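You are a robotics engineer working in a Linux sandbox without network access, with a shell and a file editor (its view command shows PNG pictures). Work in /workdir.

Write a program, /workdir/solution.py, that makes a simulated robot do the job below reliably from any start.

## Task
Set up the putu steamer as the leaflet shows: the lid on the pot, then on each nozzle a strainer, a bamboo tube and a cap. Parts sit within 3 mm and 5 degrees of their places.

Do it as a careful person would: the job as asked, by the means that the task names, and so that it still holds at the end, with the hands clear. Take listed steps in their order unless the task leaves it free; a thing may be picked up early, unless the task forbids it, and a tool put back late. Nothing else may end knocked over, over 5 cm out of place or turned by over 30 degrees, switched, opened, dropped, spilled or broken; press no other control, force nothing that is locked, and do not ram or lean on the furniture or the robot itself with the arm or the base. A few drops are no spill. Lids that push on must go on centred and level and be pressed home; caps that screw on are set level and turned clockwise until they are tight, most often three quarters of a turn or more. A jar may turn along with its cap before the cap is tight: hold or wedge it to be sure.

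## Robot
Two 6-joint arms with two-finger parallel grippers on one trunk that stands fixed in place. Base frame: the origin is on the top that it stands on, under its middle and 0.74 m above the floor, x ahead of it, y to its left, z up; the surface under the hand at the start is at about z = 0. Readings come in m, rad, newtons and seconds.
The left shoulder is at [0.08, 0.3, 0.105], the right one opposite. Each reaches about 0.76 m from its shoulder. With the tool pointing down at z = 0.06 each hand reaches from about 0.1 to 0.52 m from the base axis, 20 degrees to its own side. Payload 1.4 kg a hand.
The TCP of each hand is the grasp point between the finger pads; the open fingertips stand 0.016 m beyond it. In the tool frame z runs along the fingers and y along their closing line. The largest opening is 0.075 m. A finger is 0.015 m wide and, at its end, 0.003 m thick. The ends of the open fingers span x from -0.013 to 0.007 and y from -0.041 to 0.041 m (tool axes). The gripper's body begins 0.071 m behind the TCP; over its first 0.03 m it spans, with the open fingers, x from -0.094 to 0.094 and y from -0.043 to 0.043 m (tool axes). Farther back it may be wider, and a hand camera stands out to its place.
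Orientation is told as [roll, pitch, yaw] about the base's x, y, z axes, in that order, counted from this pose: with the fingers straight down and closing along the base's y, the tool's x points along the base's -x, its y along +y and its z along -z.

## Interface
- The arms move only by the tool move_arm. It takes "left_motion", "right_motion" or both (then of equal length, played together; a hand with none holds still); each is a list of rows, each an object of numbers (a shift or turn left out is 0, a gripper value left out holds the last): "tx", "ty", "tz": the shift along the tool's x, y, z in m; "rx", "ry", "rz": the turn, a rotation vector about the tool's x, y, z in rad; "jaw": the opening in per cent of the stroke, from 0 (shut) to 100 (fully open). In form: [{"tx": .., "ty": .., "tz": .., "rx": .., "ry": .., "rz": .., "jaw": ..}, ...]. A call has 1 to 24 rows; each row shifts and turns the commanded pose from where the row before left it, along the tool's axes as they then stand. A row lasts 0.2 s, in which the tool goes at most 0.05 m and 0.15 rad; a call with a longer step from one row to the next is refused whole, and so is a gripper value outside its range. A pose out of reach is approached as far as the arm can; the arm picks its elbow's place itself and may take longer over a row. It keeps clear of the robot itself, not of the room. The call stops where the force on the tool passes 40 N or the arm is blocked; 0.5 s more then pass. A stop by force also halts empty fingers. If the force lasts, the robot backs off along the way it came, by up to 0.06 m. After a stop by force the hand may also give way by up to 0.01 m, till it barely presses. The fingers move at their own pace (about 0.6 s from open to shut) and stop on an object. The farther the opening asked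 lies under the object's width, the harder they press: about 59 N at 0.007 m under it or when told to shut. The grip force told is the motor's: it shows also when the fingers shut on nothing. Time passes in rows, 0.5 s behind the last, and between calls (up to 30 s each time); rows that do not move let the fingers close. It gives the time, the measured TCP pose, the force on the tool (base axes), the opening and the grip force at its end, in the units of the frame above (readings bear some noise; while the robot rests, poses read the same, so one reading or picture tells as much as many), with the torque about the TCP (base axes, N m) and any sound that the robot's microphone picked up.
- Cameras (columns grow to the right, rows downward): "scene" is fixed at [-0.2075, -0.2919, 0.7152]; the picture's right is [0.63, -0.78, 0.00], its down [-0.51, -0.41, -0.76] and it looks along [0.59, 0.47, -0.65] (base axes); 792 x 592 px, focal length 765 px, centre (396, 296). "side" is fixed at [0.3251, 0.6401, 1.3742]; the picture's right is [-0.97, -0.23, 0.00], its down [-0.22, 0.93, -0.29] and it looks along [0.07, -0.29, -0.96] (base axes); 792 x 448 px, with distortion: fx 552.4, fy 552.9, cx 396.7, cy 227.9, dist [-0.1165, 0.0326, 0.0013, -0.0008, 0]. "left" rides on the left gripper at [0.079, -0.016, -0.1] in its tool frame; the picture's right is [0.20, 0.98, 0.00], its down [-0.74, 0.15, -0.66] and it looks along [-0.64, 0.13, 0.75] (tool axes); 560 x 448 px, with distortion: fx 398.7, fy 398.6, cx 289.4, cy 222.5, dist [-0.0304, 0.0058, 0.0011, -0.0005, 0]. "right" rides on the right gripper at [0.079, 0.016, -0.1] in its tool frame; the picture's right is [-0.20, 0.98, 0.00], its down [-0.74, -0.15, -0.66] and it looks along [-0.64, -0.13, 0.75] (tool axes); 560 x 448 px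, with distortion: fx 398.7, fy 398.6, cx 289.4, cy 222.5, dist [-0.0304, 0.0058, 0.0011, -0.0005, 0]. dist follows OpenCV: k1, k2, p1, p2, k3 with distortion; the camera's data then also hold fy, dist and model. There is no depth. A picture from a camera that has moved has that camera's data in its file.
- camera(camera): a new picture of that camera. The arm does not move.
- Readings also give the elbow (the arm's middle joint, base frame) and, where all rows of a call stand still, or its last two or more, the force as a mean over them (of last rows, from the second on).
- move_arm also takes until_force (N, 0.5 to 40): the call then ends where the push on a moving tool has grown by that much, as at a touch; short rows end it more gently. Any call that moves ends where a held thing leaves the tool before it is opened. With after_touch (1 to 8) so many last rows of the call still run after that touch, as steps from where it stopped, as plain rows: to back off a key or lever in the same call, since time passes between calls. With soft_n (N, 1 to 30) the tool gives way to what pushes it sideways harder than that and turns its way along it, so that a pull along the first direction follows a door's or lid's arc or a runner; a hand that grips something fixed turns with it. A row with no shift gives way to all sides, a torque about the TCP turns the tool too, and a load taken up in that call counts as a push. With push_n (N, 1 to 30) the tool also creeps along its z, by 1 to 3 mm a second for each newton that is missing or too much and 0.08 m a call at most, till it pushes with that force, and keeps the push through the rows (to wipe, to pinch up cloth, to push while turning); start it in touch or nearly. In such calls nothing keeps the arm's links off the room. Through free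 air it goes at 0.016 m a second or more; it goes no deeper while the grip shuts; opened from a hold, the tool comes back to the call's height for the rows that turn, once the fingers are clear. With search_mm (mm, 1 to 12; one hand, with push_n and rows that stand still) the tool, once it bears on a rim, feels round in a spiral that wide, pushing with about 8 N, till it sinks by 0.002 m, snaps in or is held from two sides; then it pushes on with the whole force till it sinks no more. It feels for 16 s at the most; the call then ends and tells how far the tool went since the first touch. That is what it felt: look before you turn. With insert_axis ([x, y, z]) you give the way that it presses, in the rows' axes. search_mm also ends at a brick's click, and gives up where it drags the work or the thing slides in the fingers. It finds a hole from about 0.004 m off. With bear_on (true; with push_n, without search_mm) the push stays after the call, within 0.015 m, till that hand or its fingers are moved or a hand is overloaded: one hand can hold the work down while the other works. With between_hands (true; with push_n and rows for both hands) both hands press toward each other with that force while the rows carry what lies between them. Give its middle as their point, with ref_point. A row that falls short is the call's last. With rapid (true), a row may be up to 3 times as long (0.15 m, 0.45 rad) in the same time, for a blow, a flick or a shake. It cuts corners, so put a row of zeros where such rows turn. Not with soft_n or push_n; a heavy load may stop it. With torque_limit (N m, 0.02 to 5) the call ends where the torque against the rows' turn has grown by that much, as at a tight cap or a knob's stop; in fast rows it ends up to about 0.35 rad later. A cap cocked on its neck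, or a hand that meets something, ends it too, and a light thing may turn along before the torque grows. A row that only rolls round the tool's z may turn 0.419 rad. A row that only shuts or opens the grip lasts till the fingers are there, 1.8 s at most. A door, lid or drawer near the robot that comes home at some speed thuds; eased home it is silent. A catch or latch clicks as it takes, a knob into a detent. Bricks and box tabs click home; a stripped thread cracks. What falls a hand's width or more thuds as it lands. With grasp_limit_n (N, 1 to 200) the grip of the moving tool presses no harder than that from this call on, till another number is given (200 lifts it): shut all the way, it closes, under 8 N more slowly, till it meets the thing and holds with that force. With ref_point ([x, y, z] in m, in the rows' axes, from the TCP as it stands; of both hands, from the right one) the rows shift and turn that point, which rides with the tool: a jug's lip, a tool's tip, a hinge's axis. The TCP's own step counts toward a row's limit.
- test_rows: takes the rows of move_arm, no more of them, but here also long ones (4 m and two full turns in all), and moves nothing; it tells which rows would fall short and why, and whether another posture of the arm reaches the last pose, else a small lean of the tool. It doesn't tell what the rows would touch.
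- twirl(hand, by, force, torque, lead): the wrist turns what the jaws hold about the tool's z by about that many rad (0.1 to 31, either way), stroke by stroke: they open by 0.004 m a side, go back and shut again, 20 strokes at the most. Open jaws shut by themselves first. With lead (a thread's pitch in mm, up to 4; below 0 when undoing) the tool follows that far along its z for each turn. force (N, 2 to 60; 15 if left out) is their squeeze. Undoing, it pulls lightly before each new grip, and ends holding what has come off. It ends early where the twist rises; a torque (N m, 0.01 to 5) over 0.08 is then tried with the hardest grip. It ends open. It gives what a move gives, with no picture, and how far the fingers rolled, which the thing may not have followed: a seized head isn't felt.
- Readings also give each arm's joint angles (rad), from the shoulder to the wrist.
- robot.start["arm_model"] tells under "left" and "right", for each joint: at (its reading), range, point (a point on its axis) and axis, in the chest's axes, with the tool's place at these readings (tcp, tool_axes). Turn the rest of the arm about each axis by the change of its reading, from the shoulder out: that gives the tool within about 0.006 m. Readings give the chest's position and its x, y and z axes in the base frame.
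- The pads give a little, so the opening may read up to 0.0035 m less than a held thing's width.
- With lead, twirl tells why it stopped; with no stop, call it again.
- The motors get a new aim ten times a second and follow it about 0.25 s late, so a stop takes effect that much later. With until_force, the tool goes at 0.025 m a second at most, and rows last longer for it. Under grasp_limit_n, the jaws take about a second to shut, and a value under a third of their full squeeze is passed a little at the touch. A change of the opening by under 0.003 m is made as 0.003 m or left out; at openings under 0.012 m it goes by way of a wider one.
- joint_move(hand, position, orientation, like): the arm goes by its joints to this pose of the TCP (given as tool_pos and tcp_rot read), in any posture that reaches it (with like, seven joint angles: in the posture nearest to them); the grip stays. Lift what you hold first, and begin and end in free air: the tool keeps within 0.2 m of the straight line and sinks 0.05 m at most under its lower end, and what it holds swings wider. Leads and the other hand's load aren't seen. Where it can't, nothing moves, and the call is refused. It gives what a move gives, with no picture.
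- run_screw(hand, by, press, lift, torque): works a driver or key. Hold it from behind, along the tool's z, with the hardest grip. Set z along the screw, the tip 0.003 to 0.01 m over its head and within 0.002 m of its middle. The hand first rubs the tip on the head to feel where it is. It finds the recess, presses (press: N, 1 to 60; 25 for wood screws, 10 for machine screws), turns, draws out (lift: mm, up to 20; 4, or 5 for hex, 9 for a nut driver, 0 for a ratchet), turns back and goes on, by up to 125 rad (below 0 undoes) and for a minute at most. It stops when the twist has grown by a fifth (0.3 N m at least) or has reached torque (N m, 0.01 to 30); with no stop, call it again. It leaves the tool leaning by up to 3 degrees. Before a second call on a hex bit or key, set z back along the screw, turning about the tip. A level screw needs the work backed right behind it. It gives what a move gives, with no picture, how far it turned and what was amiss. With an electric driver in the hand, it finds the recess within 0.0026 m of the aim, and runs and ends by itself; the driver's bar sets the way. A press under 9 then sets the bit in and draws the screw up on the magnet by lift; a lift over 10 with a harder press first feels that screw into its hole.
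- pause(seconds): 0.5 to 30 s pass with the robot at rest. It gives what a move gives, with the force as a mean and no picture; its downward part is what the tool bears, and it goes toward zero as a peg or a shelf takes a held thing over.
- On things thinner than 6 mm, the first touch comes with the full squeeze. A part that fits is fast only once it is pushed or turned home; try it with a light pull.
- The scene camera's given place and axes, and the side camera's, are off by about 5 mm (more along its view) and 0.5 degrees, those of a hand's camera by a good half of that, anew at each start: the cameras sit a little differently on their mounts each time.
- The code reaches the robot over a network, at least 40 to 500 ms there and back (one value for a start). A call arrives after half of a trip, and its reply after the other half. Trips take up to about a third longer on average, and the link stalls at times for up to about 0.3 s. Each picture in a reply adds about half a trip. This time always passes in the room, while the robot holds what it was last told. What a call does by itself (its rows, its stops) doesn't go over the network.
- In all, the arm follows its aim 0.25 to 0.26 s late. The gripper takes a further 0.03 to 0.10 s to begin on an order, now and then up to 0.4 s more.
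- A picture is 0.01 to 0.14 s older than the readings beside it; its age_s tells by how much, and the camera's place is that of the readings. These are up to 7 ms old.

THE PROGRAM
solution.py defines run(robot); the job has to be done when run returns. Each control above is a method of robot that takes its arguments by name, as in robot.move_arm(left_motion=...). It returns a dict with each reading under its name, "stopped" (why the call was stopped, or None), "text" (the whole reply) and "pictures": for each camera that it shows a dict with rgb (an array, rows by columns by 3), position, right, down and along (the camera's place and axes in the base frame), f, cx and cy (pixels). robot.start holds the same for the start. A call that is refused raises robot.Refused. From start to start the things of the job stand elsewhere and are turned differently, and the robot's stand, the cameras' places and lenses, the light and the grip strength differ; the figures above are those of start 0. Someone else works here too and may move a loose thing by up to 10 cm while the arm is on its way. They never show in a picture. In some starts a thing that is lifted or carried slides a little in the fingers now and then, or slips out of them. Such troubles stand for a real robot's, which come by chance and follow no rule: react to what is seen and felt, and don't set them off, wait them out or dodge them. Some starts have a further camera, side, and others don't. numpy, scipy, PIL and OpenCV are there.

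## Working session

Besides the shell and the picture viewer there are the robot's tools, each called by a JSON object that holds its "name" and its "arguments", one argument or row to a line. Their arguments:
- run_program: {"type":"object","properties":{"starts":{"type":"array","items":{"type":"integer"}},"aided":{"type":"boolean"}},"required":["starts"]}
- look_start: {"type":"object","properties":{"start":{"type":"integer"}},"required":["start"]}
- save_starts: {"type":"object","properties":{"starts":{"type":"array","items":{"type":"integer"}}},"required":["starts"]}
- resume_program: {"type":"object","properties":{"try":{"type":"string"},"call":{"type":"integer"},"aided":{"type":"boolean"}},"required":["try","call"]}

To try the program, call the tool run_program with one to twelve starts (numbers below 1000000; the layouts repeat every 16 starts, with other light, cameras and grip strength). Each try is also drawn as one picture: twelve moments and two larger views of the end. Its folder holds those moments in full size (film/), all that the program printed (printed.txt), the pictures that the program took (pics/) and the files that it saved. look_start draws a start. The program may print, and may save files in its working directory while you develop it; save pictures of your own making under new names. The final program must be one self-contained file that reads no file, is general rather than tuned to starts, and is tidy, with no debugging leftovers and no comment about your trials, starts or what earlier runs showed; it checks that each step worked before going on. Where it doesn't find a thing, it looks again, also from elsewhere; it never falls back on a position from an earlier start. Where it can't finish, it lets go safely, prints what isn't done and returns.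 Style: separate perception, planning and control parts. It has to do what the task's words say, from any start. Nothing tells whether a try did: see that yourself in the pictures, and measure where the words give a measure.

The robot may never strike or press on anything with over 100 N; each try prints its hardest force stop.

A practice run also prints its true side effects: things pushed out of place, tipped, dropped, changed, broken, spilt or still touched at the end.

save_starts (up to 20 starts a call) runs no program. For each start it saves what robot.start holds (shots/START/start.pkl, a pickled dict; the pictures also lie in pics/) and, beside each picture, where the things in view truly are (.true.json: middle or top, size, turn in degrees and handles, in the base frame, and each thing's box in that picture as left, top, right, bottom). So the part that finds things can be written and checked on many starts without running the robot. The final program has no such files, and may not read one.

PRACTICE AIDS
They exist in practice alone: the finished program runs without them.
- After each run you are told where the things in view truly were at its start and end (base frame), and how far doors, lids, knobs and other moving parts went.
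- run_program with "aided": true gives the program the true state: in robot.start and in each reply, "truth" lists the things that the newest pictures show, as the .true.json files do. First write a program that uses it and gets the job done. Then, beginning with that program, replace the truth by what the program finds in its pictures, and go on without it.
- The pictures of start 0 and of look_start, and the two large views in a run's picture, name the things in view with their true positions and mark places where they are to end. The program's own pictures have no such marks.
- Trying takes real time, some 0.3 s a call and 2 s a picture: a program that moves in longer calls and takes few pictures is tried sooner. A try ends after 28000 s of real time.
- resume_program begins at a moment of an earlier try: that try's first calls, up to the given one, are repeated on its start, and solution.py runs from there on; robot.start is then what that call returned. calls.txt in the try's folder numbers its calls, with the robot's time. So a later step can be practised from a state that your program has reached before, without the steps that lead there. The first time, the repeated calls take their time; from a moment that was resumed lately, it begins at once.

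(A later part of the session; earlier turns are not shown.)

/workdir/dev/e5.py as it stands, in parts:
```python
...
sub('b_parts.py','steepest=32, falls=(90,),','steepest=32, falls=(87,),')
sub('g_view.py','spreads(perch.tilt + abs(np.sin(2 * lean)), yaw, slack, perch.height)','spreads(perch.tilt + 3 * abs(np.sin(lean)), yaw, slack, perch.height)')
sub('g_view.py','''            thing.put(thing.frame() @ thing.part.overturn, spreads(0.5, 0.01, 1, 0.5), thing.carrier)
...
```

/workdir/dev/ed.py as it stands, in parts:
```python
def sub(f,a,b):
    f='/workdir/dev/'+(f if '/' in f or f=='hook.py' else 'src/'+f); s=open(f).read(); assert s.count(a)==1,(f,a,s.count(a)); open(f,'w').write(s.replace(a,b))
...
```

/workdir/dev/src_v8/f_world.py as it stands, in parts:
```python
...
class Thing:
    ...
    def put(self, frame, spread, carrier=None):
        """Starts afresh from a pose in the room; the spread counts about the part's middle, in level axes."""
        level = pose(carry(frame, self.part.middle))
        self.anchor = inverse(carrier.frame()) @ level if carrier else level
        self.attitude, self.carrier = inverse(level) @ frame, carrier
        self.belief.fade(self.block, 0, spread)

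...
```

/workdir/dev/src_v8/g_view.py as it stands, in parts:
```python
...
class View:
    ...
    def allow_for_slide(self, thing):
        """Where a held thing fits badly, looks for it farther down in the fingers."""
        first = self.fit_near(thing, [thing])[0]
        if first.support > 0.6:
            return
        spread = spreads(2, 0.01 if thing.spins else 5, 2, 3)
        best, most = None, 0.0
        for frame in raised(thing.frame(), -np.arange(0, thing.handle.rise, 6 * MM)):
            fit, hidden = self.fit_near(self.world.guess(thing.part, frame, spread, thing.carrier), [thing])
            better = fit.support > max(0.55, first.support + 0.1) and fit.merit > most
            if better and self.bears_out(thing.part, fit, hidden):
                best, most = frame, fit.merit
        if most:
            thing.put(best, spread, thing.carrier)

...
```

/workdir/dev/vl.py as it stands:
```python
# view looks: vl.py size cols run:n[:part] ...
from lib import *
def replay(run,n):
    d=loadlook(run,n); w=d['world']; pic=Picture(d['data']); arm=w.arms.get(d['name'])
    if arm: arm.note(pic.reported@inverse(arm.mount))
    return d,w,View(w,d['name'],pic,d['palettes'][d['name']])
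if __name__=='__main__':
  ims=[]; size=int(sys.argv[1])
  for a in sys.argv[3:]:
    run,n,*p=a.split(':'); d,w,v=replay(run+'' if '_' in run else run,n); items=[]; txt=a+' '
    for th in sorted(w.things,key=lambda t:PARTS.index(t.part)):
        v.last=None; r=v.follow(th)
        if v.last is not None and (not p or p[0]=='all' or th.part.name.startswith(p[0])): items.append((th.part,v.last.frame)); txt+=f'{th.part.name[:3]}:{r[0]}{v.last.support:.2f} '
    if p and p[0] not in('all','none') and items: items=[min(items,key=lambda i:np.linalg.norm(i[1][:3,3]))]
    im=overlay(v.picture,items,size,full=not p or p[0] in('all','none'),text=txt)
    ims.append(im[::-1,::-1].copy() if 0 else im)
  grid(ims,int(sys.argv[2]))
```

```bash
cd /workdir/dev; cat src/f_world.py src/d_track.py
```

```text
# ======================================================================================================
# Perception: what is known of the arms, the cameras and the things
# ======================================================================================================

def spreads(tilt, yaw, flat, height):
    """The spread of a step [turn, shift], from degrees and mm."""
    return np.array([tilt * DEG, tilt * DEG, yaw * DEG, flat * MM, flat * MM, height * MM])


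class Belief:
    """A Kalman filter over small corrections, which are handed out in blocks."""

    def __init__(self):
        self.mean, self.covariance, self.first_spread = np.zeros(0), np.zeros((0, 0)), np.zeros(0)

    def add(self, spread):
        block = slice(len(self.mean), len(self.mean) + len(spread))
        self.mean, self.covariance = np.pad(self.mean, (0, len(spread))), np.pad(self.covariance, (0, len(spread)))
        self.first_spread = np.r_[self.first_spread, spread]
        self.reset(block)
        return block

    def reset(self, block):
        self.fade(block, 0, self.first_spread[block])

    def fade(self, block, keep, spread):
        """Keeps a share of a block's values and adds new doubt to them."""
        keep = np.broadcast_to(keep, len(spread))
        self.mean[block] *= keep
        self.covariance[block] *= keep[:, None]
        self.covariance[:, block] *= keep
        self.covariance[block, block] += np.diag(np.square(spread))

    def linear(self, function, state):
        values = function(state + 1e-6 * np.eye(len(state) + 1, len(state), -1))
        return values[0], (values[1:] - values[0]).T / 1e-6

    def predict(self, frame_of):
        """A pose that depends on the state, and the covariance of a step from it."""
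        frame = frame_of(self.mean)
        slope = self.linear(lambda states: step_between(frame, frame_of(states)), self.mean)[1]
        return frame, slope @ self.covariance @ slope.T + 1e-12 * np.eye(6)

    def observe(self, miss_of, information, gate=np.inf):
        """Takes in that a function of the state is zero, unless that is too unlikely. Tells whether it did."""
        sizes, directions = np.linalg.eigh(information)
        root = np.sqrt(np.maximum(sizes, 0))[:, None] * directions.T
        state = self.mean
        for _ in range(2):
            miss, slope = (root @ value for value in self.linear(miss_of, state))
            miss = miss + slope @ (self.mean - state)
            weight = np.linalg.inv(slope @ self.covariance @ slope.T + np.eye(len(miss)))
            gain = self.covariance @ slope.T @ weight
            state = self.mean - gain @ miss
        if miss @ weight @ miss > gate:
            return False
        self.mean = state
        self.covariance = self.covariance - gain @ slope @ self.covariance
        self.covariance = (self.covariance + self.covariance.T) / 2
        return True


class Arm:
    """One arm's readings, and how its true posture differs from them: by offsets of the joints, their
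    sag under load, their play, the footing of the arm and the seat of its camera."""

    PLAY = DEG * np.array([0.15, 0.07, 0.07, 0.1, 0.12, 0.15])
    SAG = DEG * np.array([0, 0.15, 0.2, 0.4, 0.4, 0.4])

    def __init__(self, side, belief, start):
        self.side, self.belief, self.model = side, belief, ArmModel(side)
        self.offsets = belief.add(np.full(6, 2 * DEG))
        self.sag = belief.add(self.SAG + 1e-6)
        self.play = belief.add(self.PLAY)
        self.footing = belief.add(spreads(0.4, 0.4, 2.5, 2))
        self.seat = belief.add(spreads(0.35, 0.35, 3.2, 3.2))
        self.fingers_seen = False
        self.views = 0  # from how many places its camera has surveyed the things
        self.discord = 0  # by how many the things that its camera has lately missed outnumber those it has seen
        self.load = 0.0
        self.opening = start[side + "_finger_gap"]
        self.joints = self.model.solve(read_pose(start, side))
        self.parked = self.joints  # where it waits while the other arm works
        self.mount = inverse(read_pose(start, side)) @ reported_pose(start["pictures"][side])

    def forget_errors(self):
        self.belief.reset(slice(self.offsets.start, self.seat.stop))
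        self.fingers_seen, self.views, self.discord = False, 0, 0

    def note(self, reading):
        """Takes in a new reading of the tool's pose."""
        joints = self.model.solve(reading)
        if np.isnan(joints).any():
            return
        moved = np.abs(joints - self.joints)
        keep = np.exp(-moved / 0.02 - moved.sum() / 0.3)
        self.belief.fade(self.play, keep, self.PLAY * np.sqrt(1 - keep ** 2))
        self.belief.fade(self.offsets, 1, 0.03 * DEG * np.sqrt(moved))
        self.joints = joints

    def errors(self, joints, state):
        sag = (self.SAG + state[..., self.sag]) * self.model.torques(joints, self.load)
        return state[..., self.offsets] + state[..., self.play] + sag

    def root(self, state):
        foot = self.model.origin * [1, 1, 0]
        return pose(foot) @ nudge(state[..., self.footing]) @ pose(-foot)

    def tool(self, joints=None, state=None):
        """The tool's true pose at these readings of the joints, or at the last ones."""
        joints = self.joints if joints is None else joints
        state = self.belief.mean if state is None else state
        return self.root(state) @ self.model.tool(joints + self.errors(joints, state))

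    def frame(self, state=None):
        return self.tool(state=state)

    def lens(self, state=None):
        """The camera's pose in the tool's frame."""
        return self.mount @ nudge((self.belief.mean if state is None else state)[..., self.seat])

    def solve(self, tool):
        """The readings of the joints at which the tool truly has one or many poses."""
        state = self.belief.mean
        joints = true = self.model.solve(inverse(self.root(state)) @ tool)
        for _ in range(2):
            joints = true - self.errors(joints, state)
        return joints

    def outline(self, joints, opening):
        state = self.belief.mean
        centres, radii = self.model.outline(joints + self.errors(joints, state), opening)
        return carry(self.root(state), centres), radii

    def beads(self, joints):
        return Beads(np.column_stack(self.outline(joints, self.opening)))


def read_pose(reply, side):
    return pose(reply[side + "_tool_pos"], Rotation.from_euler("xyz", reply[side + "_tcp_rot"]).as_matrix() @ TOOL_DOWN)


class Thing:
    """One part: its pose in the room, or in the frame of the arm or the thing that carries it."""

    def __init__(self, part, belief, frame, spread, block=None, carrier=None):
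        self.part, self.belief = part, belief
        self.block = block or belief.add(spread)
        self.confirmed = False
        self.misses = 0
        self.seat = None
        self.put(frame, spread, carrier)

    def put(self, frame, spread, carrier=None):
        """Starts afresh from a pose in the room; the spread counts about the part's middle, in level axes."""
        level = pose(carry(frame, self.part.middle))
        self.anchor = inverse(carrier.frame()) @ level if carrier else level
        self.attitude, self.carrier = inverse(level) @ frame, carrier
        self.belief.fade(self.block, 0, spread)

    def local(self, state=None):
        return self.anchor @ nudge((self.belief.mean if state is None else state)[..., self.block]) @ self.attitude

    def frame(self, state=None):
        return self.carrier.frame(state) @ self.local(state) if self.carrier else self.local(state)

    @property
    def position(self):
        """The place under the part's middle on which it rests."""
        frame = self.frame()
        return carry(frame, self.part.middle) - [0, 0, self.part.depth(frame)]

    @property
    def fallen(self):
        return self.part.waist is not None and lean_of(self.frame()) > 35 * DEG

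    @property
    def on_side(self):
        return np.sin(lean_of(self.frame())) > 0.3

    @property
    def spins(self):
        """Whether a turn about the upright makes no difference to it."""
        return self.part.round and not self.fallen

    @property
    def on_pot(self):
        return self.part is LID and self.seat is not None

    @property
    def handle(self):
        return self.part.waist if self.fallen else self.part.handle

    @contextlib.contextmanager
    def imagined(self, frame):
        """Lets a loose thing have another pose for a while."""
        anchor = self.anchor
        self.anchor = frame @ inverse(self.local()) @ anchor
        try:
            yield
        finally:
            self.anchor = anchor

    def loosen(self, tilt, yaw, flat, height):
        """Allows for a move by about so many degrees and mm."""
        self.belief.fade(self.block, 1, spreads(tilt, 0 if self.spins else yaw, flat, height))

    def pinch(self):
        """Takes in that the fingers hold the thing's axis midway between them, square to their closing line."""
        def miss(states):
            local = self.local(states)
            return np.stack([local[..., 1, 2], carry(local, self.part.middle)[..., 1]], axis=-1)

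        self.belief.observe(miss, np.diag(1 / np.square([1 * DEG, 1 * MM])))

    def level(self, height):
        """Takes in that the thing stands upright at a height on what carries it."""
        def miss(states):
            local = self.local(states)
            return local[..., 2, [0, 1, 3]] - [0, 0, height]

        self.belief.observe(miss, np.diag(1 / np.square([0.15 * DEG, 0.15 * DEG, 0.3 * MM])))


class World:
    """The arms, the fixed cameras, the parts that have been found and the leaflet."""

    def __init__(self, start):
        self.belief = Belief()
        self.arms = {side: Arm(side, self.belief, start) for side in ("left", "right")}
        self.fixed = {name: (reported_pose(data), self.belief.add(spreads(0.7, 0.7, 7, 14)))
                      for name, data in start["pictures"].items() if name not in self.arms}
        self.scratch = self.belief.add(np.zeros(6))
        self.things = []
        self.footprints = [arm.model.origin for arm in self.arms.values()]
        self.leaflet = None

    def camera(self, name, state=None):
        state = self.belief.mean if state is None else state
        if name in self.arms:
            return self.arms[name].tool(state=state) @ self.arms[name].lens(state)
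        reported, block = self.fixed[name]
        return reported @ nudge(state[..., block])

    def start_afresh(self, arm):
        """Drops what is known of an arm's errors and, if no part is placed yet, all else that a wrong fit may have
        spoilt."""
        arm.forget_errors()
        if not any(thing.seat for thing in self.things):
            self.things = []
            for other in self.arms.values():
                other.forget_errors()
            for _, block in self.fixed.values():
                self.belief.reset(block)

    def guess(self, part, frame, spread, carrier=None):
        """A thing that is only supposed, till the next guess."""
        return Thing(part, self.belief, frame, spread, self.scratch, carrier)

    def bears(self, thing):
        """Whether anything sits on or over a thing."""
        return any(other.seat and thing in other.seat.near for other in self.things)

    def jolt(self, size):
        """Allows for a push on the steamer by about so many mm."""
        for lid in self.of(LID):
            if lid.on_pot:
                lid.carrier.loosen(0, 0, size, 0)
                lid.loosen(0, 0.6 * size, 0, 0)

    def held(self, arm):
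        return next((thing for thing in self.things if thing.carrier is arm), None)

    def of(self, part):
        return [thing for thing in self.things if thing.part is part]

    def loose(self, part):
        return [thing for thing in self.of(part) if not thing.carrier]

    def forget(self, thing):
        """Drops a thing, and all that it carries."""
        self.things = [other for other in self.things if other is not thing]
        for other in [other for other in self.things if other.carrier is thing]:
            self.forget(other)

    @contextlib.contextmanager
    def built_up(self, thing):
        """Lets there be nothing for a while but the finished steamer and one loose thing."""
        things, lid = self.things, self.of(LID)[0]
        towers = [self.guess(part, lid.frame() @ pose(MM * np.array([x, y, height])), np.zeros(6))
                  for x, y in NOZZLES for part, height in ((TUBE, 11), (CAP, 83))]
        for tower in towers:
            tower.confirmed = True
        self.things = [*self.of(POT), lid, *towers, thing]
        try:
            yield
        finally:
            self.things = things

    def bodies(self, without=()):
        """The things and the leaflet, as pairs of a shape and its pose."""
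        pairs = [(thing.part, thing.frame()) for thing in self.things if thing not in without]
        return pairs + ([] if self.leaflet is None or LEAFLET in without else [(LEAFLET, self.leaflet)])


# ======================================================================================================
# Perception: pictures, and fitting a model to one
# ======================================================================================================

def reported_pose(data):
    return pose(data["position"], Rotation.from_matrix(np.c_[data["right"], data["down"], data["along"]]).as_matrix())


class Picture:
    """One camera picture, with the camera's lens and its pose as reported."""

    def __init__(self, data):
        self.rgb = np.asarray(data["rgb"], np.float32)
        self.height, self.width = self.rgb.shape[:2]
        self.reported = reported_pose(data)
        self.focal = np.array([data["f"], data.get("fy") or data["f"]], float)
        self.centre = np.array([data["cx"], data["cy"]], float)
        self.distortion = np.zeros(5) if data.get("dist") is None else np.asarray(data["dist"], float)
        self.smooth = cv2.GaussianBlur(self.rgb, (0, 0), 0.8)
        self.slopes = colour_slopes(self.smooth)
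        self.grain = max(float(np.percentile(np.sqrt(self.slopes[..., 2]), 35)), 0.4)
        self.directions = cv2.GaussianBlur(edge_directions(self.slopes, 5 * self.grain), (0, 0), 1.0)

    def project(self, points):
        """Pixels of points in the camera's frame; points that are far out of view get negative ones."""
        depth = np.maximum(points[..., 2], 1e-3)
        x, y = points[..., 0] / depth, points[..., 1] / depth
        k1, k2, p1, p2, k3 = self.distortion
        r2 = np.minimum(x * x + y * y, 2.0)
        gain = 1 + r2 * (k1 + r2 * (k2 + r2 * k3))
        bent = np.stack([x * gain + 2 * p1 * x * y + p2 * (r2 + 2 * x * x),
                         y * gain + 2 * p2 * x * y + p1 * (r2 + 2 * y * y)], axis=-1)
        return np.where(r2[..., None] < 2.0, bent * self.focal + self.centre, -1000.0)

    def contains(self, pixels, border=2):
        return ((pixels >= border) & (pixels < [self.width - 1 - border, self.height - 1 - border])).all(axis=-1)

    def flow(self, frame, points):
        """How the pixels of a part's points change with a step of the part: points by 2 by 6."""
        seen = carry(frame, points)
        pixels = self.project(seen)
        lens = np.stack([self.project(seen + 1e-5 * axis) - pixels for axis in np.eye(3)], axis=-1) / 1e-5
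        motion = np.concatenate([-skew(points), np.broadcast_to(np.eye(3), (len(points), 3, 3))], axis=2)
        return pixels, lens @ frame[:3, :3] @ motion


def sample(image, pixels):
    """An image's values at a two-dimensional array of pixels."""
    pixels = np.asarray(pixels, np.float32)
    return cv2.remap(image, pixels[..., 0], pixels[..., 1], cv2.INTER_LINEAR, borderMode=cv2.BORDER_CONSTANT)


def colour_slopes(image):
    """Per pixel, the squared colour gradient: its two double-angle parts and its size."""
    gx, gy = (cv2.Sobel(image, cv2.CV_32F, *order, scale=1 / 8) for order in ((1, 0), (0, 1)))
    xx, yy, xy = (gx * gx).sum(axis=2), (gy * gy).sum(axis=2), (gx * gy).sum(axis=2)
    return np.dstack([xx - yy, 2 * xy, xx + yy])


def edge_directions(slopes, level):
    """Double-angle vectors across the edges, of length 1 where an edge is well above the level."""
    return slopes[..., :2] / (slopes[..., 2:] + np.float32(level ** 2))


def doubled(normals):
    return np.stack([normals[..., 0] ** 2 - normals[..., 1] ** 2, 2 * normals[..., 0] * normals[..., 1]], axis=-1)


class Fit:
    """A model's pose in a camera's frame, what the picture tells of it, and how well it bears it out."""

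    def __init__(self, frame, information=np.zeros((6, 6)), support=0.0, count=0, spots=0):
        self.frame, self.information = frame, information
        self.support, self.count, self.spots = support, count, spots

    @property
    def merit(self):
        return self.support * self.count / (self.count + 30) + 0.02 * self.spots


class Tracker:
    """Fits a model's outline to the edges in one picture. `hidden` tells which points in the camera's
    frame other things cover."""

    def __init__(self, picture, model, hidden):
        self.picture, self.model, self.hidden = picture, model, hidden

    def outline(self, frame, spacing):
        """The pixels of the outline's points in view, their normals, and their flow with a step of the model."""
        distance = np.linalg.norm(carry(frame, self.model.middle))
        points, tangents = self.model.outline(inverse(frame)[:3, 3], spacing * distance / self.picture.focal[0])
        pixels, flow = self.picture.flow(frame, points)
        along = unit(np.einsum("nij,nj->ni", flow[:, :, 3:], tangents))
        seen = self.picture.contains(pixels) & ~self.hidden(carry(frame, points))
        return pixels[seen], np.c_[along[:, 1], -along[:, 0]][seen], flow[seen]

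    def guesses(self, expected, doubt):
        """Poses that span the ways in which the outline may be deformed, and how far it may have slid."""
        _, normals, flow = self.outline(expected, 6)
        if len(normals) < 8:
            return [], 0
        root = np.linalg.cholesky(doubt)
        motion = np.einsum("ni,nij->nj", normals, flow) @ root
        slide = np.linalg.lstsq(normals, motion, rcond=0.05)[0]
        _, sizes, modes = np.linalg.svd((motion - normals @ slide) / np.sqrt(len(normals)), full_matrices=False)
        for pitch in 1.5 * 1.4 ** np.arange(30):
            counts = np.rint(2.2 * sizes / pitch).astype(int)
            if np.prod(2 * counts + 1) <= 100:
                break
        grid = np.array(list(itertools.product(*[np.arange(-n, n + 1) * 2.2 / max(n, 1) for n in counts])))
        grid = grid[np.linalg.norm(grid, axis=1) < 3.2]
        return expected @ nudge(grid @ modes @ root.T), np.clip(3 * np.linalg.norm(slide, 2), 3, 60)

    def search(self, guesses, reach, keep=2):
        """The best few of the guesses, each slid across the picture by up to `reach` pixels."""
        reach = int(reach)
        field = np.pad(self.picture.directions, ((reach, reach), (reach, reach), (0, 0)))
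        size = 2 * reach + 1
        found = []
        for frame in guesses:
            pixels, normals, _ = self.outline(frame, 6)
            if len(pixels) < 8:
                continue
            total = np.zeros((size, size), np.float32)
            for (u, v), direction in zip(np.rint(pixels).astype(int), doubled(normals).astype(np.float32)):
                total += field[v:v + size, u:u + size] @ direction
            row, column = np.unravel_index(total.argmax(), total.shape)
            middle = carry(frame, self.model.middle)
            slid = middle + np.r_[(np.array([column, row]) - reach) / self.picture.focal * middle[2], 0]
            found.append((total.max() / (len(pixels) + 15), pose(rotation=aligning(middle, slid)) @ frame))
        return [frame for _, frame in sorted(found, key=lambda entry: -entry[0])[:keep]]

    def edges(self, pixels, normals, width):
        """Along each normal, the offsets and strengths (0 to 1) of the edges that run with the outline."""
        offsets = np.arange(-width, width + 0.1, 0.5)
        slopes = sample(self.picture.slopes, pixels[:, None] + offsets[:, None] * normals[:, None])
        size = np.sqrt(np.maximum(np.einsum("nsk,nk->ns", slopes[..., :2], doubled(normals)), 0))
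        before, here, after = size[:, :-2], size[:, 1:-1], size[:, 2:]
        peak = (here >= before) & (here > after)
        places = offsets[1:-1] + 0.25 * (before - after) / np.minimum(before - 2 * here + after, -1e-6)
        return np.where(peak, places, 0), peak * here ** 3 / (here ** 3 + (3.5 * self.picture.grain) ** 3)

    def refine(self, frame, expected, doubt, spots=None, rounds=((6, 2.0), (4, 1.2), (3, 0.7))):
        """Pulls the outline onto the edges; `doubt` is the covariance of a step from the expected pose."""
        prior = np.linalg.inv(doubt)
        for width, blur in rounds:
            pixels, normals, flow = self.outline(frame, 3)
            if len(pixels) < 12:
                return Fit(frame)
            motion = np.einsum("ni,nij->nj", normals, flow)
            places, strengths = self.edges(pixels, normals, width)
            held_matrix, held_pull = prior, -prior @ step_between(expected, frame)
            if spots is not None:
                centres, flow = self.picture.flow(frame, spots[0])
                flow, miss = flow.reshape(-1, 6) / 0.3, (spots[1] - centres).ravel() / 0.3
                blind = across(flow[:, 2])
                held_matrix, held_pull = held_matrix + flow.T @ blind @ flow, held_pull + flow.T @ blind @ miss
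            step = np.zeros(6)
            for spread in blur * np.array([1.4, 1.2, 1, 0.9, 0.8, 0.7]):
                likely = strengths * np.exp(-0.5 * ((places - (motion @ step)[:, None]) / spread) ** 2)
                share = likely / (likely.sum(axis=1, keepdims=True) + 0.15)
                weight = (strengths * share).sum(axis=1) / (spread + 0.3) ** 2
                target = (share * places).sum(axis=1) / (share.sum(axis=1) + 1e-9)
                matrix = motion.T @ (weight[:, None] * motion) + held_matrix
                step = np.linalg.solve(matrix, motion.T @ (weight * target) + held_pull)
            frame = frame @ nudge(step)
        close = np.abs(places - (motion @ step)[:, None]) < 0.9
        support = float((strengths * close).max(axis=1).mean())
        return Fit(frame, matrix - prior, support, len(pixels), 0 if spots is None else len(spots[0]))

    def match_spots(self, frame):
        """The model slid onto its pattern of dark holes: the pose and the pairs of points and pixels, or None."""
        picture, spots = self.picture, self.model.spots
        middle = carry(frame, spots[0])
        radius = self.model.radius * picture.focal[0] / middle[2]
        centre = picture.project(middle)
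        if radius < 20 or not picture.contains(centre) or inverse(frame)[2, 3] < spots[0, 2]:
            return None
        blobs = dark_blobs(picture.rgb[..., 0], centre, 1.3 * radius, 0.035 * radius)
        if len(blobs) < 9:
            return None
        best = (0, None)
        shifts = blobs[np.linalg.norm(blobs - centre, axis=1) < 0.3 * radius] - centre
        for yaw, shift in itertools.product(np.arange(0, 60, 4) * DEG, shifts):
            turned = frame @ standing([0, 0, 0], yaw)
            gaps = cdist(picture.project(carry(turned, spots)) + shift, blobs)
            score = np.exp(-0.5 * (gaps.min(axis=1) / (0.045 * radius)) ** 2).sum()
            if score > best[0]:
                best = (score, turned, gaps.argmin(axis=1), gaps.min(axis=1) < 0.09 * radius)
        if best[0] < 7:
            return None
        _, turned, partner, good = best
        damping = np.diag(1 / np.square([0.1, 0.1, 1, 0.02, 0.02, 0.02]))
        for limit in (0.06 * radius, 0.035 * radius, 0.7):
            pixels, flow = picture.flow(turned, spots[good])
            flow = flow.reshape(-1, 6)
            miss = (blobs[partner[good]] - pixels).ravel()
            turned = turned @ nudge(np.linalg.solve(flow.T @ flow + 0.1 * damping, flow.T @ miss))
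            gaps = cdist(picture.project(carry(turned, spots)), blobs)
            partner, good = gaps.argmin(axis=1), gaps.min(axis=1) < limit
            if good.sum() < 10:
                return None
        back = standing([0, 0, 0], step_between(frame, turned)[2])
        return turned @ inverse(back), (carry(back, spots[good]), blobs[partner[good]])

    def fit(self, expected, doubt):
        """The best fit near an expected pose; `doubt` is the covariance of a step from that pose."""
        best = Fit(expected)
        loose = 9 * doubt + np.diag(np.square([2 * DEG] * 3 + [2 * MM] * 3))
        for frame in self.search(*self.guesses(expected, doubt)):
            fit = self.refine(frame, expected, loose)
            matched = self.match_spots(fit.frame) if len(self.model.spots) else None
            if matched:
                fit = self.refine(matched[0], expected, loose, matched[1], rounds=((3, 1.0), (3, 0.7)))
            if fit.merit > best.merit:
                best = fit
        return best


def across(direction):
    """The matrix that takes a direction's share out of vectors."""
    return np.eye(len(direction)) - np.outer(unit(direction), unit(direction))


def dark_blobs(channel, centre, reach, size):
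    """The middles of small dark blobs around a pixel."""
    left, top = np.maximum(np.rint(centre - reach).astype(int), 0)
    patch = np.log(channel[top:int(centre[1] + reach) + 1, left:int(centre[0] + reach) + 1] + 10)
    smooth = cv2.GaussianBlur(patch, (0, 0), max(0.7 * size, 0.7))
    kernel = cv2.getStructuringElement(cv2.MORPH_ELLIPSE, (2 * int(2.5 * size) + 3,) * 2)
    depth = cv2.morphologyEx(smooth, cv2.MORPH_BLACKHAT, kernel)
    peaks = (depth >= cv2.dilate(depth, np.ones((5, 5), np.uint8))) & (depth > 0.07)
    half = int(1.8 * size + 1.5)
    right, down = np.meshgrid(*[np.arange(-half, half + 1)] * 2)
    blobs = []
    for row, column in np.argwhere(peaks[half:-half, half:-half]) + half:
        window = depth[row - half:row + half + 1, column - half:column + half + 1] - 0.45 * depth[row, column]
        labels = cv2.connectedComponents((window > 0).astype(np.uint8), connectivity=4)[1]
        weight = window * (labels == labels[half, half])
        blobs.append([left + column + (weight * right).sum() / weight.sum(),
                      top + row + (weight * down).sum() / weight.sum()])
    return np.array(blobs).reshape(-1, 2)
```

```bash
cd /workdir/dev; python vl.py 420 3 024.124:63:str 024.124:64:str 024.124:65:str 024.124:79:str 024.124:80:str 024.124:81:str
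```

```text
(no output)
```

View /workdir/v/a.png

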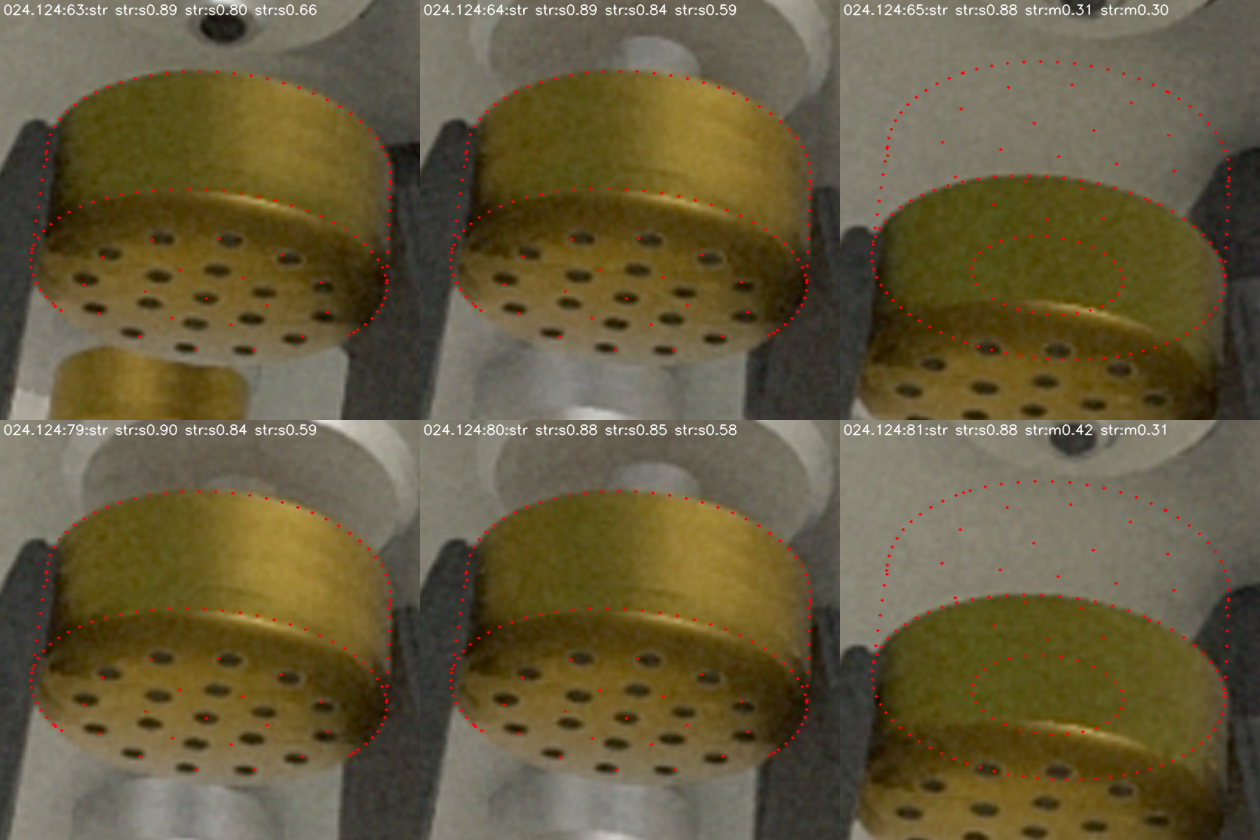

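```bash
cd /workdir/dev; python - <<'E'
from ed import *
sub('g_view',"""        best, most = None, 0.0
        for frame in raised""","""        best, most = None, first.merit
        for frame in raised""")
sub('g_view',"""        if most:
            thing.put(best, spread, thing.carrier)""","""        if best is not None:
            thing.put(best, spread, thing.carrier)""")
E
cat ed.py; cat t21.py; L=../runs/024_start126/log.txt; sed -n '30,85p' $L | cut -c1-190; echo; L=../runs/024_start125/log.txt; sed -n '25,62p;160,172p' $L | cut -c1-190
```

```text
def sub(f,a,b):
    f='/workdir/dev/'+(f if '/' in f or f=='hook.py' else 'src/'+f); s=open(f).read(); assert s.count(a)==1,(f,a,s.count(a)); open(f,'w').write(s.replace(a,b))
def span(f,a,z,b):
    f='/workdir/dev/'+(f if '/' in f or f=='hook.py' else 'src/'+f); s=open(f).read(); assert s.count(a)==1,(f,a,s.count(a)); i=s.index(a); j=s.index(z,i+1) if z else len(s); open(f,'w').write(s[:i]+b+s[j:])
# replay consecutive looks from a saved state (arm poses come from the pictures)
from t10 import *
run,a,b=sys.argv[1],int(sys.argv[2]),int(sys.argv[3]); j=jobat(run,a); w=j.world; ims=[]
for n in range(a,b+1):
    d=loadlook(run,n)
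    for k,x in w.arms.items(): x.opening=d['world'].arms[k].opening
    for th in w.things:
        if isinstance(th.carrier,Arm) and d['name']==th.carrier.side: th.loosen(1,.5,1,1)
    if 'doubt' in sys.argv and n==a+1:
        for th in w.things:
            if th.misses and not th.carrier: j.sight.doubt(th)
    r=j.sight.look(d['name'],{'pictures':{d['name']:d['data']}})
    T=[th for th in w.things if th.part.name.startswith(sys.argv[4]) and not th.seat]
    print(n,d['name'],*[f"{'*' if isinstance(th.carrier,Arm) else ''}{r.get(th)} {th.position.round(3)} L{lean_of(th.frame())/DEG:.0f} c{th.confirmed}"+(f' tilt{upright_tilt(inverse(th.local()))/DEG:.0f}' if isinstance(th.carrier,Arm) else '') for th in T])
    if d['name'] in w.arms: ims.append(overlay(Picture(d['data']),[(th.part,inverse(w.camera(d['name']))@th.frame()) for th in T],380,text=str(n)))
if ims: grid(ims,4)
    c21 41s l m1 at[411.2 436.0 137.9] t15 err[1.3 -1.5 1.7] F[0 0 1] gap48.0 
    c22 45s l m16 at[685.7 350.0 75.3] t50 err[-2.1 0.7 2.1] F[-2 0 0] gap48.0 
  #16 left c23 0.2s lid:0.75
    c24 46s l m4 at[687.5 349.7 75.0] t50 err[-0.3 0.8 2.3] F[-2 0 0] gap48.0 
    c25 50s l m9 at[705.3 351.0 37.6] t50 err[-1.9 -0.0 3.9] F[-1 0 0] gap48.0 
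  #17 left c26 0.4s lid:0.71
    c27 51s l m4 at[706.0 351.4 32.1] t50 err[-1.4 -0.5 1.4] F[-2 -0 0] gap48.0 
    c28 53s l m4 at[707.1 351.9 31.7] t50 err[-0.3 0.2 1.0] F[-2 -0 -0] gap48.0 
    c29 54s l m1 at[707.1 352.1 31.8] t50 err[-0.3 0.4 1.1] F[-4 -0 0] gap23.5 
    c30 57s l m14 at[702.9 351.7 41.2] t48 err[-1.8 0.4 -12.1] F[-1 0 -5] gap23.5 
  #18 left c31 0.9s lid*:0.68
  #19 scene c32 0.2s lid*:0.87 pot:0.88 tub:0.76 tub:0.71 tub:0.68 cap:0.79 cap:0.63 cap:0.71 str:0.96 str:0.83
  #20 side c33 0.2s pot:0.87x19 tub:0.75 tub:0.89 cap:0.80 cap:0.84 str:0.99 str:0.91
put lid[0.713 0.353 0.009] seatNone (cpu 17)
    c34 64s l m19 at[563.6 235.2 162.4] t51 err[-1.1 1.2 -4.3] F[2 0 -4] gap23.4 
    c35 68s l m19 at[373.5 195.1 123.9] t49 err[-0.8 2.3 -2.2] F[1 0 -4] gap23.4 
  #21 left c36 1.9s lid*:MISSED0.71x69 lid*:MISSED0.41 lid*:MISSED0.38
TROUBLE the lid isn't where it was
recover (cpu 20)
    c37 73s l m10 at[371.6 196.3 148.5] t48 err[-1.8 1.0 -6.1] F[0 -1 -5] gap23.4 
  #22 left c38 2.3s lid*:0.71
set_down lid[0.380 0.193 0.112] (cpu 22)
lay lid[0.380 0.193 0.112] spot[0.72 0.35 -0.00]L0 (cpu 22)
    c39 79s l m18 at[566.4 243.5 156.2] t49 err[-4.1 -0.4 -1.5] F[-2 1 -4] gap23.2 
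    c40 84s l m18 at[704.5 352.6 52.1] t49 err[-2.9 -0.3 2.2] F[-1 -1 -4] gap23.2 
  #23 left c41 1.0s lid*:0.70x27
    c42 86s l m5 at[704.1 352.6 43.6] t49 err[-3.4 -0.3 2.7] F[-1 0 -4] gap23.2 
    c43 88s l m4 at[706.4 352.9 40.5] t50 err[-0.8 0.1 0.2] F[-2 -0 -4] gap23.2 
    c44 90s l m6 at[707.2 352.9 34.3] t50 err[-0.0 0.1 1.2] F[3 0 -3] gap23.2 
    c45 92s l m11 at[708.4 352.9 35.4] t51 err[-0.5 -0.2 -2.2] F[-1 -1 1] gap23.2 
    c46 93s l m1 at[709.4 353.1 36.0] t51 err[0.6 -0.0 -1.6] F[-1 0 -0] gap36.3 
    c47 96s l m9 at[692.5 353.0 71.5] t51 err[3.0 -0.1 -6.5] F[2 0 -1] gap36.3 
  #24 left c48 0.4s NEW:lid[0.72 0.35 -0.00]
  #25 scene c49 0.3s lid:0.86 pot:0.85 tub:0.77 tub:0.69 tub:0.68 cap:0.79 cap:0.64 cap:0.71 str:0.93 str:0.83
  #26 side c50 0.2s lid:0.86 pot:0.84 tub:0.72 tub:0.89 cap:0.83 cap:0.85 str:0.99 str:0.91
fill lid (cpu 24)
  #27 scene c51 0.4s lid:0.86 pot:0.86 tub:0.78 tub:0.71 tub:0.69 cap:0.77 cap:0.64 cap:0.69 str:0.93 str:0.83
  #28 side c52 0.3s pot:0.84 tub:0.72 tub:0.89 cap:0.81 cap:0.85 str:0.99 str:0.91
take lid[0.717 0.354 -0.000] (cpu 25)
    c53 100s l m5 at[689.1 352.3 70.1] t50 err[0.2 1.2 -2.5] F[1 0 1] gap48.3 
  #29 left c54 0.3s lid:0.72
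    c55 101s l m4 at[689.6 351.3 72.5] t50 err[0.5 0.8 -0.1] F[-3 -1 -1] gap48.3 
    c56 104s l m9 at[707.3 352.6 36.0] t50 err[-1.2 0.6 2.4] F[-1 2 0] gap48.3 
  #30 left c57 0.4s lid:0.73
    c58 106s l m4 at[709.0 352.9 33.7] t50 err[0.3 0.4 3.0] F[-2 -0 -0] gap48.3 
    c59 108s l m4 at[708.4 352.7 31.5] t50 err[-0.3 0.3 0.8] F[-2 -0 -1] gap48.3 
    c60 109s l m1 at[708.6 352.4 31.0] t50 err[-0.1 -0.0 0.3] F[-1 0 0] gap23.4 
    c61 112s l m13 at[704.6 352.1 45.3] t48 err[-2.3 0.2 -8.5] F[-1 -0 -5] gap23.4 
  #31 left c62 0.9s lid*:0.65
  #32 scene c63 0.4s lid*:0.84 pot:0.84 tub:0.75 tub:0.71 tub:0.70 cap:0.79 cap:0.66 cap:0.71 str:0.96 str:0.86
  #33 side c64 0.4s pot:0.87 tub:0.72 tub:0.89 cap:0.81 cap:0.84 str:0.99 str:0.96
put lid[0.713 0.354 0.012] seatNone (cpu 27)
    c65 118s l m18 at[566.0 242.8 140.0] t49 err[-1.2 1.8 -4.8] F[2 -1 -4] gap23.4 
    c66 122s l m18 at[373.1 194.5 123.7] t49 err[-1.7 1.4 -2.1] F[2 -0 -3] gap23.4 
  #34 left c67 1.2s lid*:0.68
  #35 scene c68 0.4s lid*:0.86 tub:0.78 tub:0.72 tub:0.71 cap:0.77 cap:0.68 cap:0.71 str:0.93 str:0.87 str:0.86

    c18 42s l m10 at[288.8 353.7 182.7] t13 err[-0.8 -1.0 -1.4] F[-1 1 -1] gap74.9 
  #13 left c19 0.2s lid:0.71 pot:0.91 tub:0.85 str:0.94 str:0.93s19 str:0.99
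fill lid (cpu 13)
  #14 scene c20 0.8s lid:0.79 pot:0.77 tub:0.82 cap:0.63 cap:0.76 str:0.94 str:0.90 str:0.91
  #15 side c21 0.3s lid:0.70 pot:0.88 tub:0.68 tub:0.61 cap:0.78 cap:0.61
take lid[0.571 0.343 0.000] (cpu 15)
    c22 47s l m1 at[287.7 353.1 183.5] t13 err[-0.8 -0.0 -1.4] F[0 -1 -0] gap48.0 
    c23 51s l m15 at[556.3 343.5 77.2] t20 err[-1.9 1.3 3.4] F[-2 1 0] gap48.0 
  #16 left c24 1.5s lid:MISSED0.05 lid:MISSED0.12
TROUBLE the lid isn't where it was
recover (cpu 16)
    c25 56s l m10 at[546.9 342.7 129.4] t20 err[0.1 -0.5 -2.0] F[-0 1 -1] gap48.0 
  #17 left c26 1.5s lid:HIDDEN0.19
  #18 scene c27 2.6s pot:0.81 tub:0.83 cap:0.69 str:0.96 str:0.90 str:0.91
  #19 side c28 1.4s pot:0.93 tub:0.74x36 tub:0.67 tub:0.70 cap:0.72 cap:0.76
    c29 65s l m6 at[508.4 325.8 136.2] t16 err[1.9 2.1 -1.5] F[1 0 1] gap74.9 
  #20 left c30 2.4s lid:MISSED0.19 lid:MISSED0.23
    c31 73s l m17 at[389.7 319.5 141.6] t12 err[1.0 -0.4 -1.1] F[1 0 0] gap74.9 
  #21 left c32 0.8s tub:0.80 str:0.94s19 str:0.81s19 str:0.94 lid:HIDDEN0.19
    c33 79s l m18 at[271.8 176.4 144.3] t9 err[1.0 1.2 0.1] F[0 -0 1] gap74.9 
    c34 84s l m18 at[136.9 145.8 125.8] t8 err[0.5 -0.4 0.5] F[1 -1 0] gap74.9 
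  #22 left c35 0.4s tub:0.78 tub:0.84 cap:0.81 cap:0.78
    c36 90s l m20 at[279.8 290.2 193.7] t18 err[-0.4 -0.3 -1.1] F[0 -1 -1] gap74.9 
  #23 left c37 1.4s pot:0.81 tub:0.84 str:0.96 str:0.94s19 str:0.97 NEW:lid[0.61 0.25 -0.00] DEL:lid[0.57 0.34 0.00]
fill lid (cpu 30)
  #24 scene c38 0.4s lid:0.81 pot:0.78 tub:0.82 cap:0.69 cap:0.59 cap:0.72 str:0.96 str:0.90 str:0.91
  #25 side c39 0.4s lid:0.72 pot:0.91 tub:0.67 tub:0.59 tub:0.61 cap:0.68 cap:0.63 str:0.99
take lid[0.607 0.250 0.000] (cpu 32)
    c40 95s l m1 at[279.7 290.0 194.5] t18 err[-0.1 0.2 -0.8] F[-0 -1 -0] gap48.0 
    c41 99s l m17 at[590.9 255.5 76.3] t25 err[-1.8 1.7 1.9] F[-0 0 -1] gap48.0 
  #26 left c42 0.3s lid:0.71
TROUBLE the planned grip on the lid doesn't fit any more
recover (cpu 32)
    c43 103s l m10 at[579.5 259.1 130.5] t25 err[0.1 0.1 -3.3] F[2 0 1] gap48.0 
  #27 left c44 0.2s lid:0.74
  #28 scene c45 0.3s lid:0.79 pot:0.81 tub:0.81 cap:0.72 cap:0.79 str:0.94 str:0.87 str:0.91
  #29 side c46 0.3s pot:0.94 tub:0.75x16 tub:0.66 tub:0.62 cap:0.72 cap:0.70 str:0.99
fill lid (cpu 33)
      miss [0.6 1.9 23.1] lean 0.3
    c126 245s l m5 at[419.0 217.0 120.9] t25 err[0.9 0.6 1.5] F[0 -0 0] gap31.4 
    c127 247s l m4 at[418.5 217.0 120.5] t25 err[0.4 0.6 1.1] F[2 1 0] gap31.4 
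    c128 249s l m4 at[418.2 217.1 119.6] t25 err[-0.0 0.8 0.2] F[-1 -0 0] gap31.4 
    c129 250s l m4 at[418.0 216.1 119.5] t25 err[-0.2 -0.2 0.1] F[1 0 -1] gap31.4 
  #62 left c130 0.7s lid:0.84 str:0.95 str*:0.75x25
      miss [1.8 -0.1 12.2] lean 178.8
TROUBLE the strainer has tipped in the fingers
recover (cpu 51)
    c131 254s l m9 at[416.5 215.6 148.2] t25 err[-1.3 -0.4 -1.5] F[-1 1 -1] gap31.4 
  #63 left c132 1.3s lid:0.75 str:0.84s17 str*:0.68x21
set_down strainer[0.422 0.214 0.130] (cpu 52)
lay strainer[0.422 0.214 0.130] spot[0.52 0.59 -0.00]L0 (cpu 52)Traceback (most recent call last):
  File "<stdin>", line 2, in <module>
  File "/workdir/dev/ed.py", line 2, in sub
    f='/workdir/dev/'+(f if '/' in f or f=='hook.py' else 'src/'+f); s=open(f).read(); assert s.count(a)==1,(f,a,s.count(a)); open(f,'w').write(s.replace(a,b))
                                                                       ~~~~^^^
FileNotFoundError: [Errno 2] No such file or directory: '/workdir/dev/src/g_view'
```

```bash
cd /workdir/dev; python - <<'E'
from ed import *
sub('g_view.py',"""        best, most = None, 0.0
        for frame in raised""","""        best, most = None, first.merit
        for frame in raised""")
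sub('g_view.py',"""        if most:
            thing.put(best, spread, thing.carrier)""","""        if best is not None:
            thing.put(best, spread, thing.carrier)""")
E
python t21.py 024.124 63 65 str; python t21.py 024.125 61 63 str;  python vl.py 620 2 024.126:18:all 024.126:21:all 024.126:22:all 024.126:23:all
```

```text
63 left *seen [0.354 0.241 0.114] L0 cTrue tilt25
64 left *seen [0.352 0.24  0.102] L0 cTrue tilt25
65 left *seen [0.353 0.239 0.131] L0 cTrue tilt25
61 left hidden [0.377 0.375 0.   ] L0 cTrue *seen [0.425 0.216 0.113] L0 cTrue tilt25
62 left hidden [0.377 0.375 0.   ] L0 cTrue *seen [0.424 0.214 0.102] L0 cTrue tilt25
63 left hidden [0.377 0.375 0.   ] L0 cTrue *seen [0.422 0.213 0.131] L0 cTrue tilt25
```

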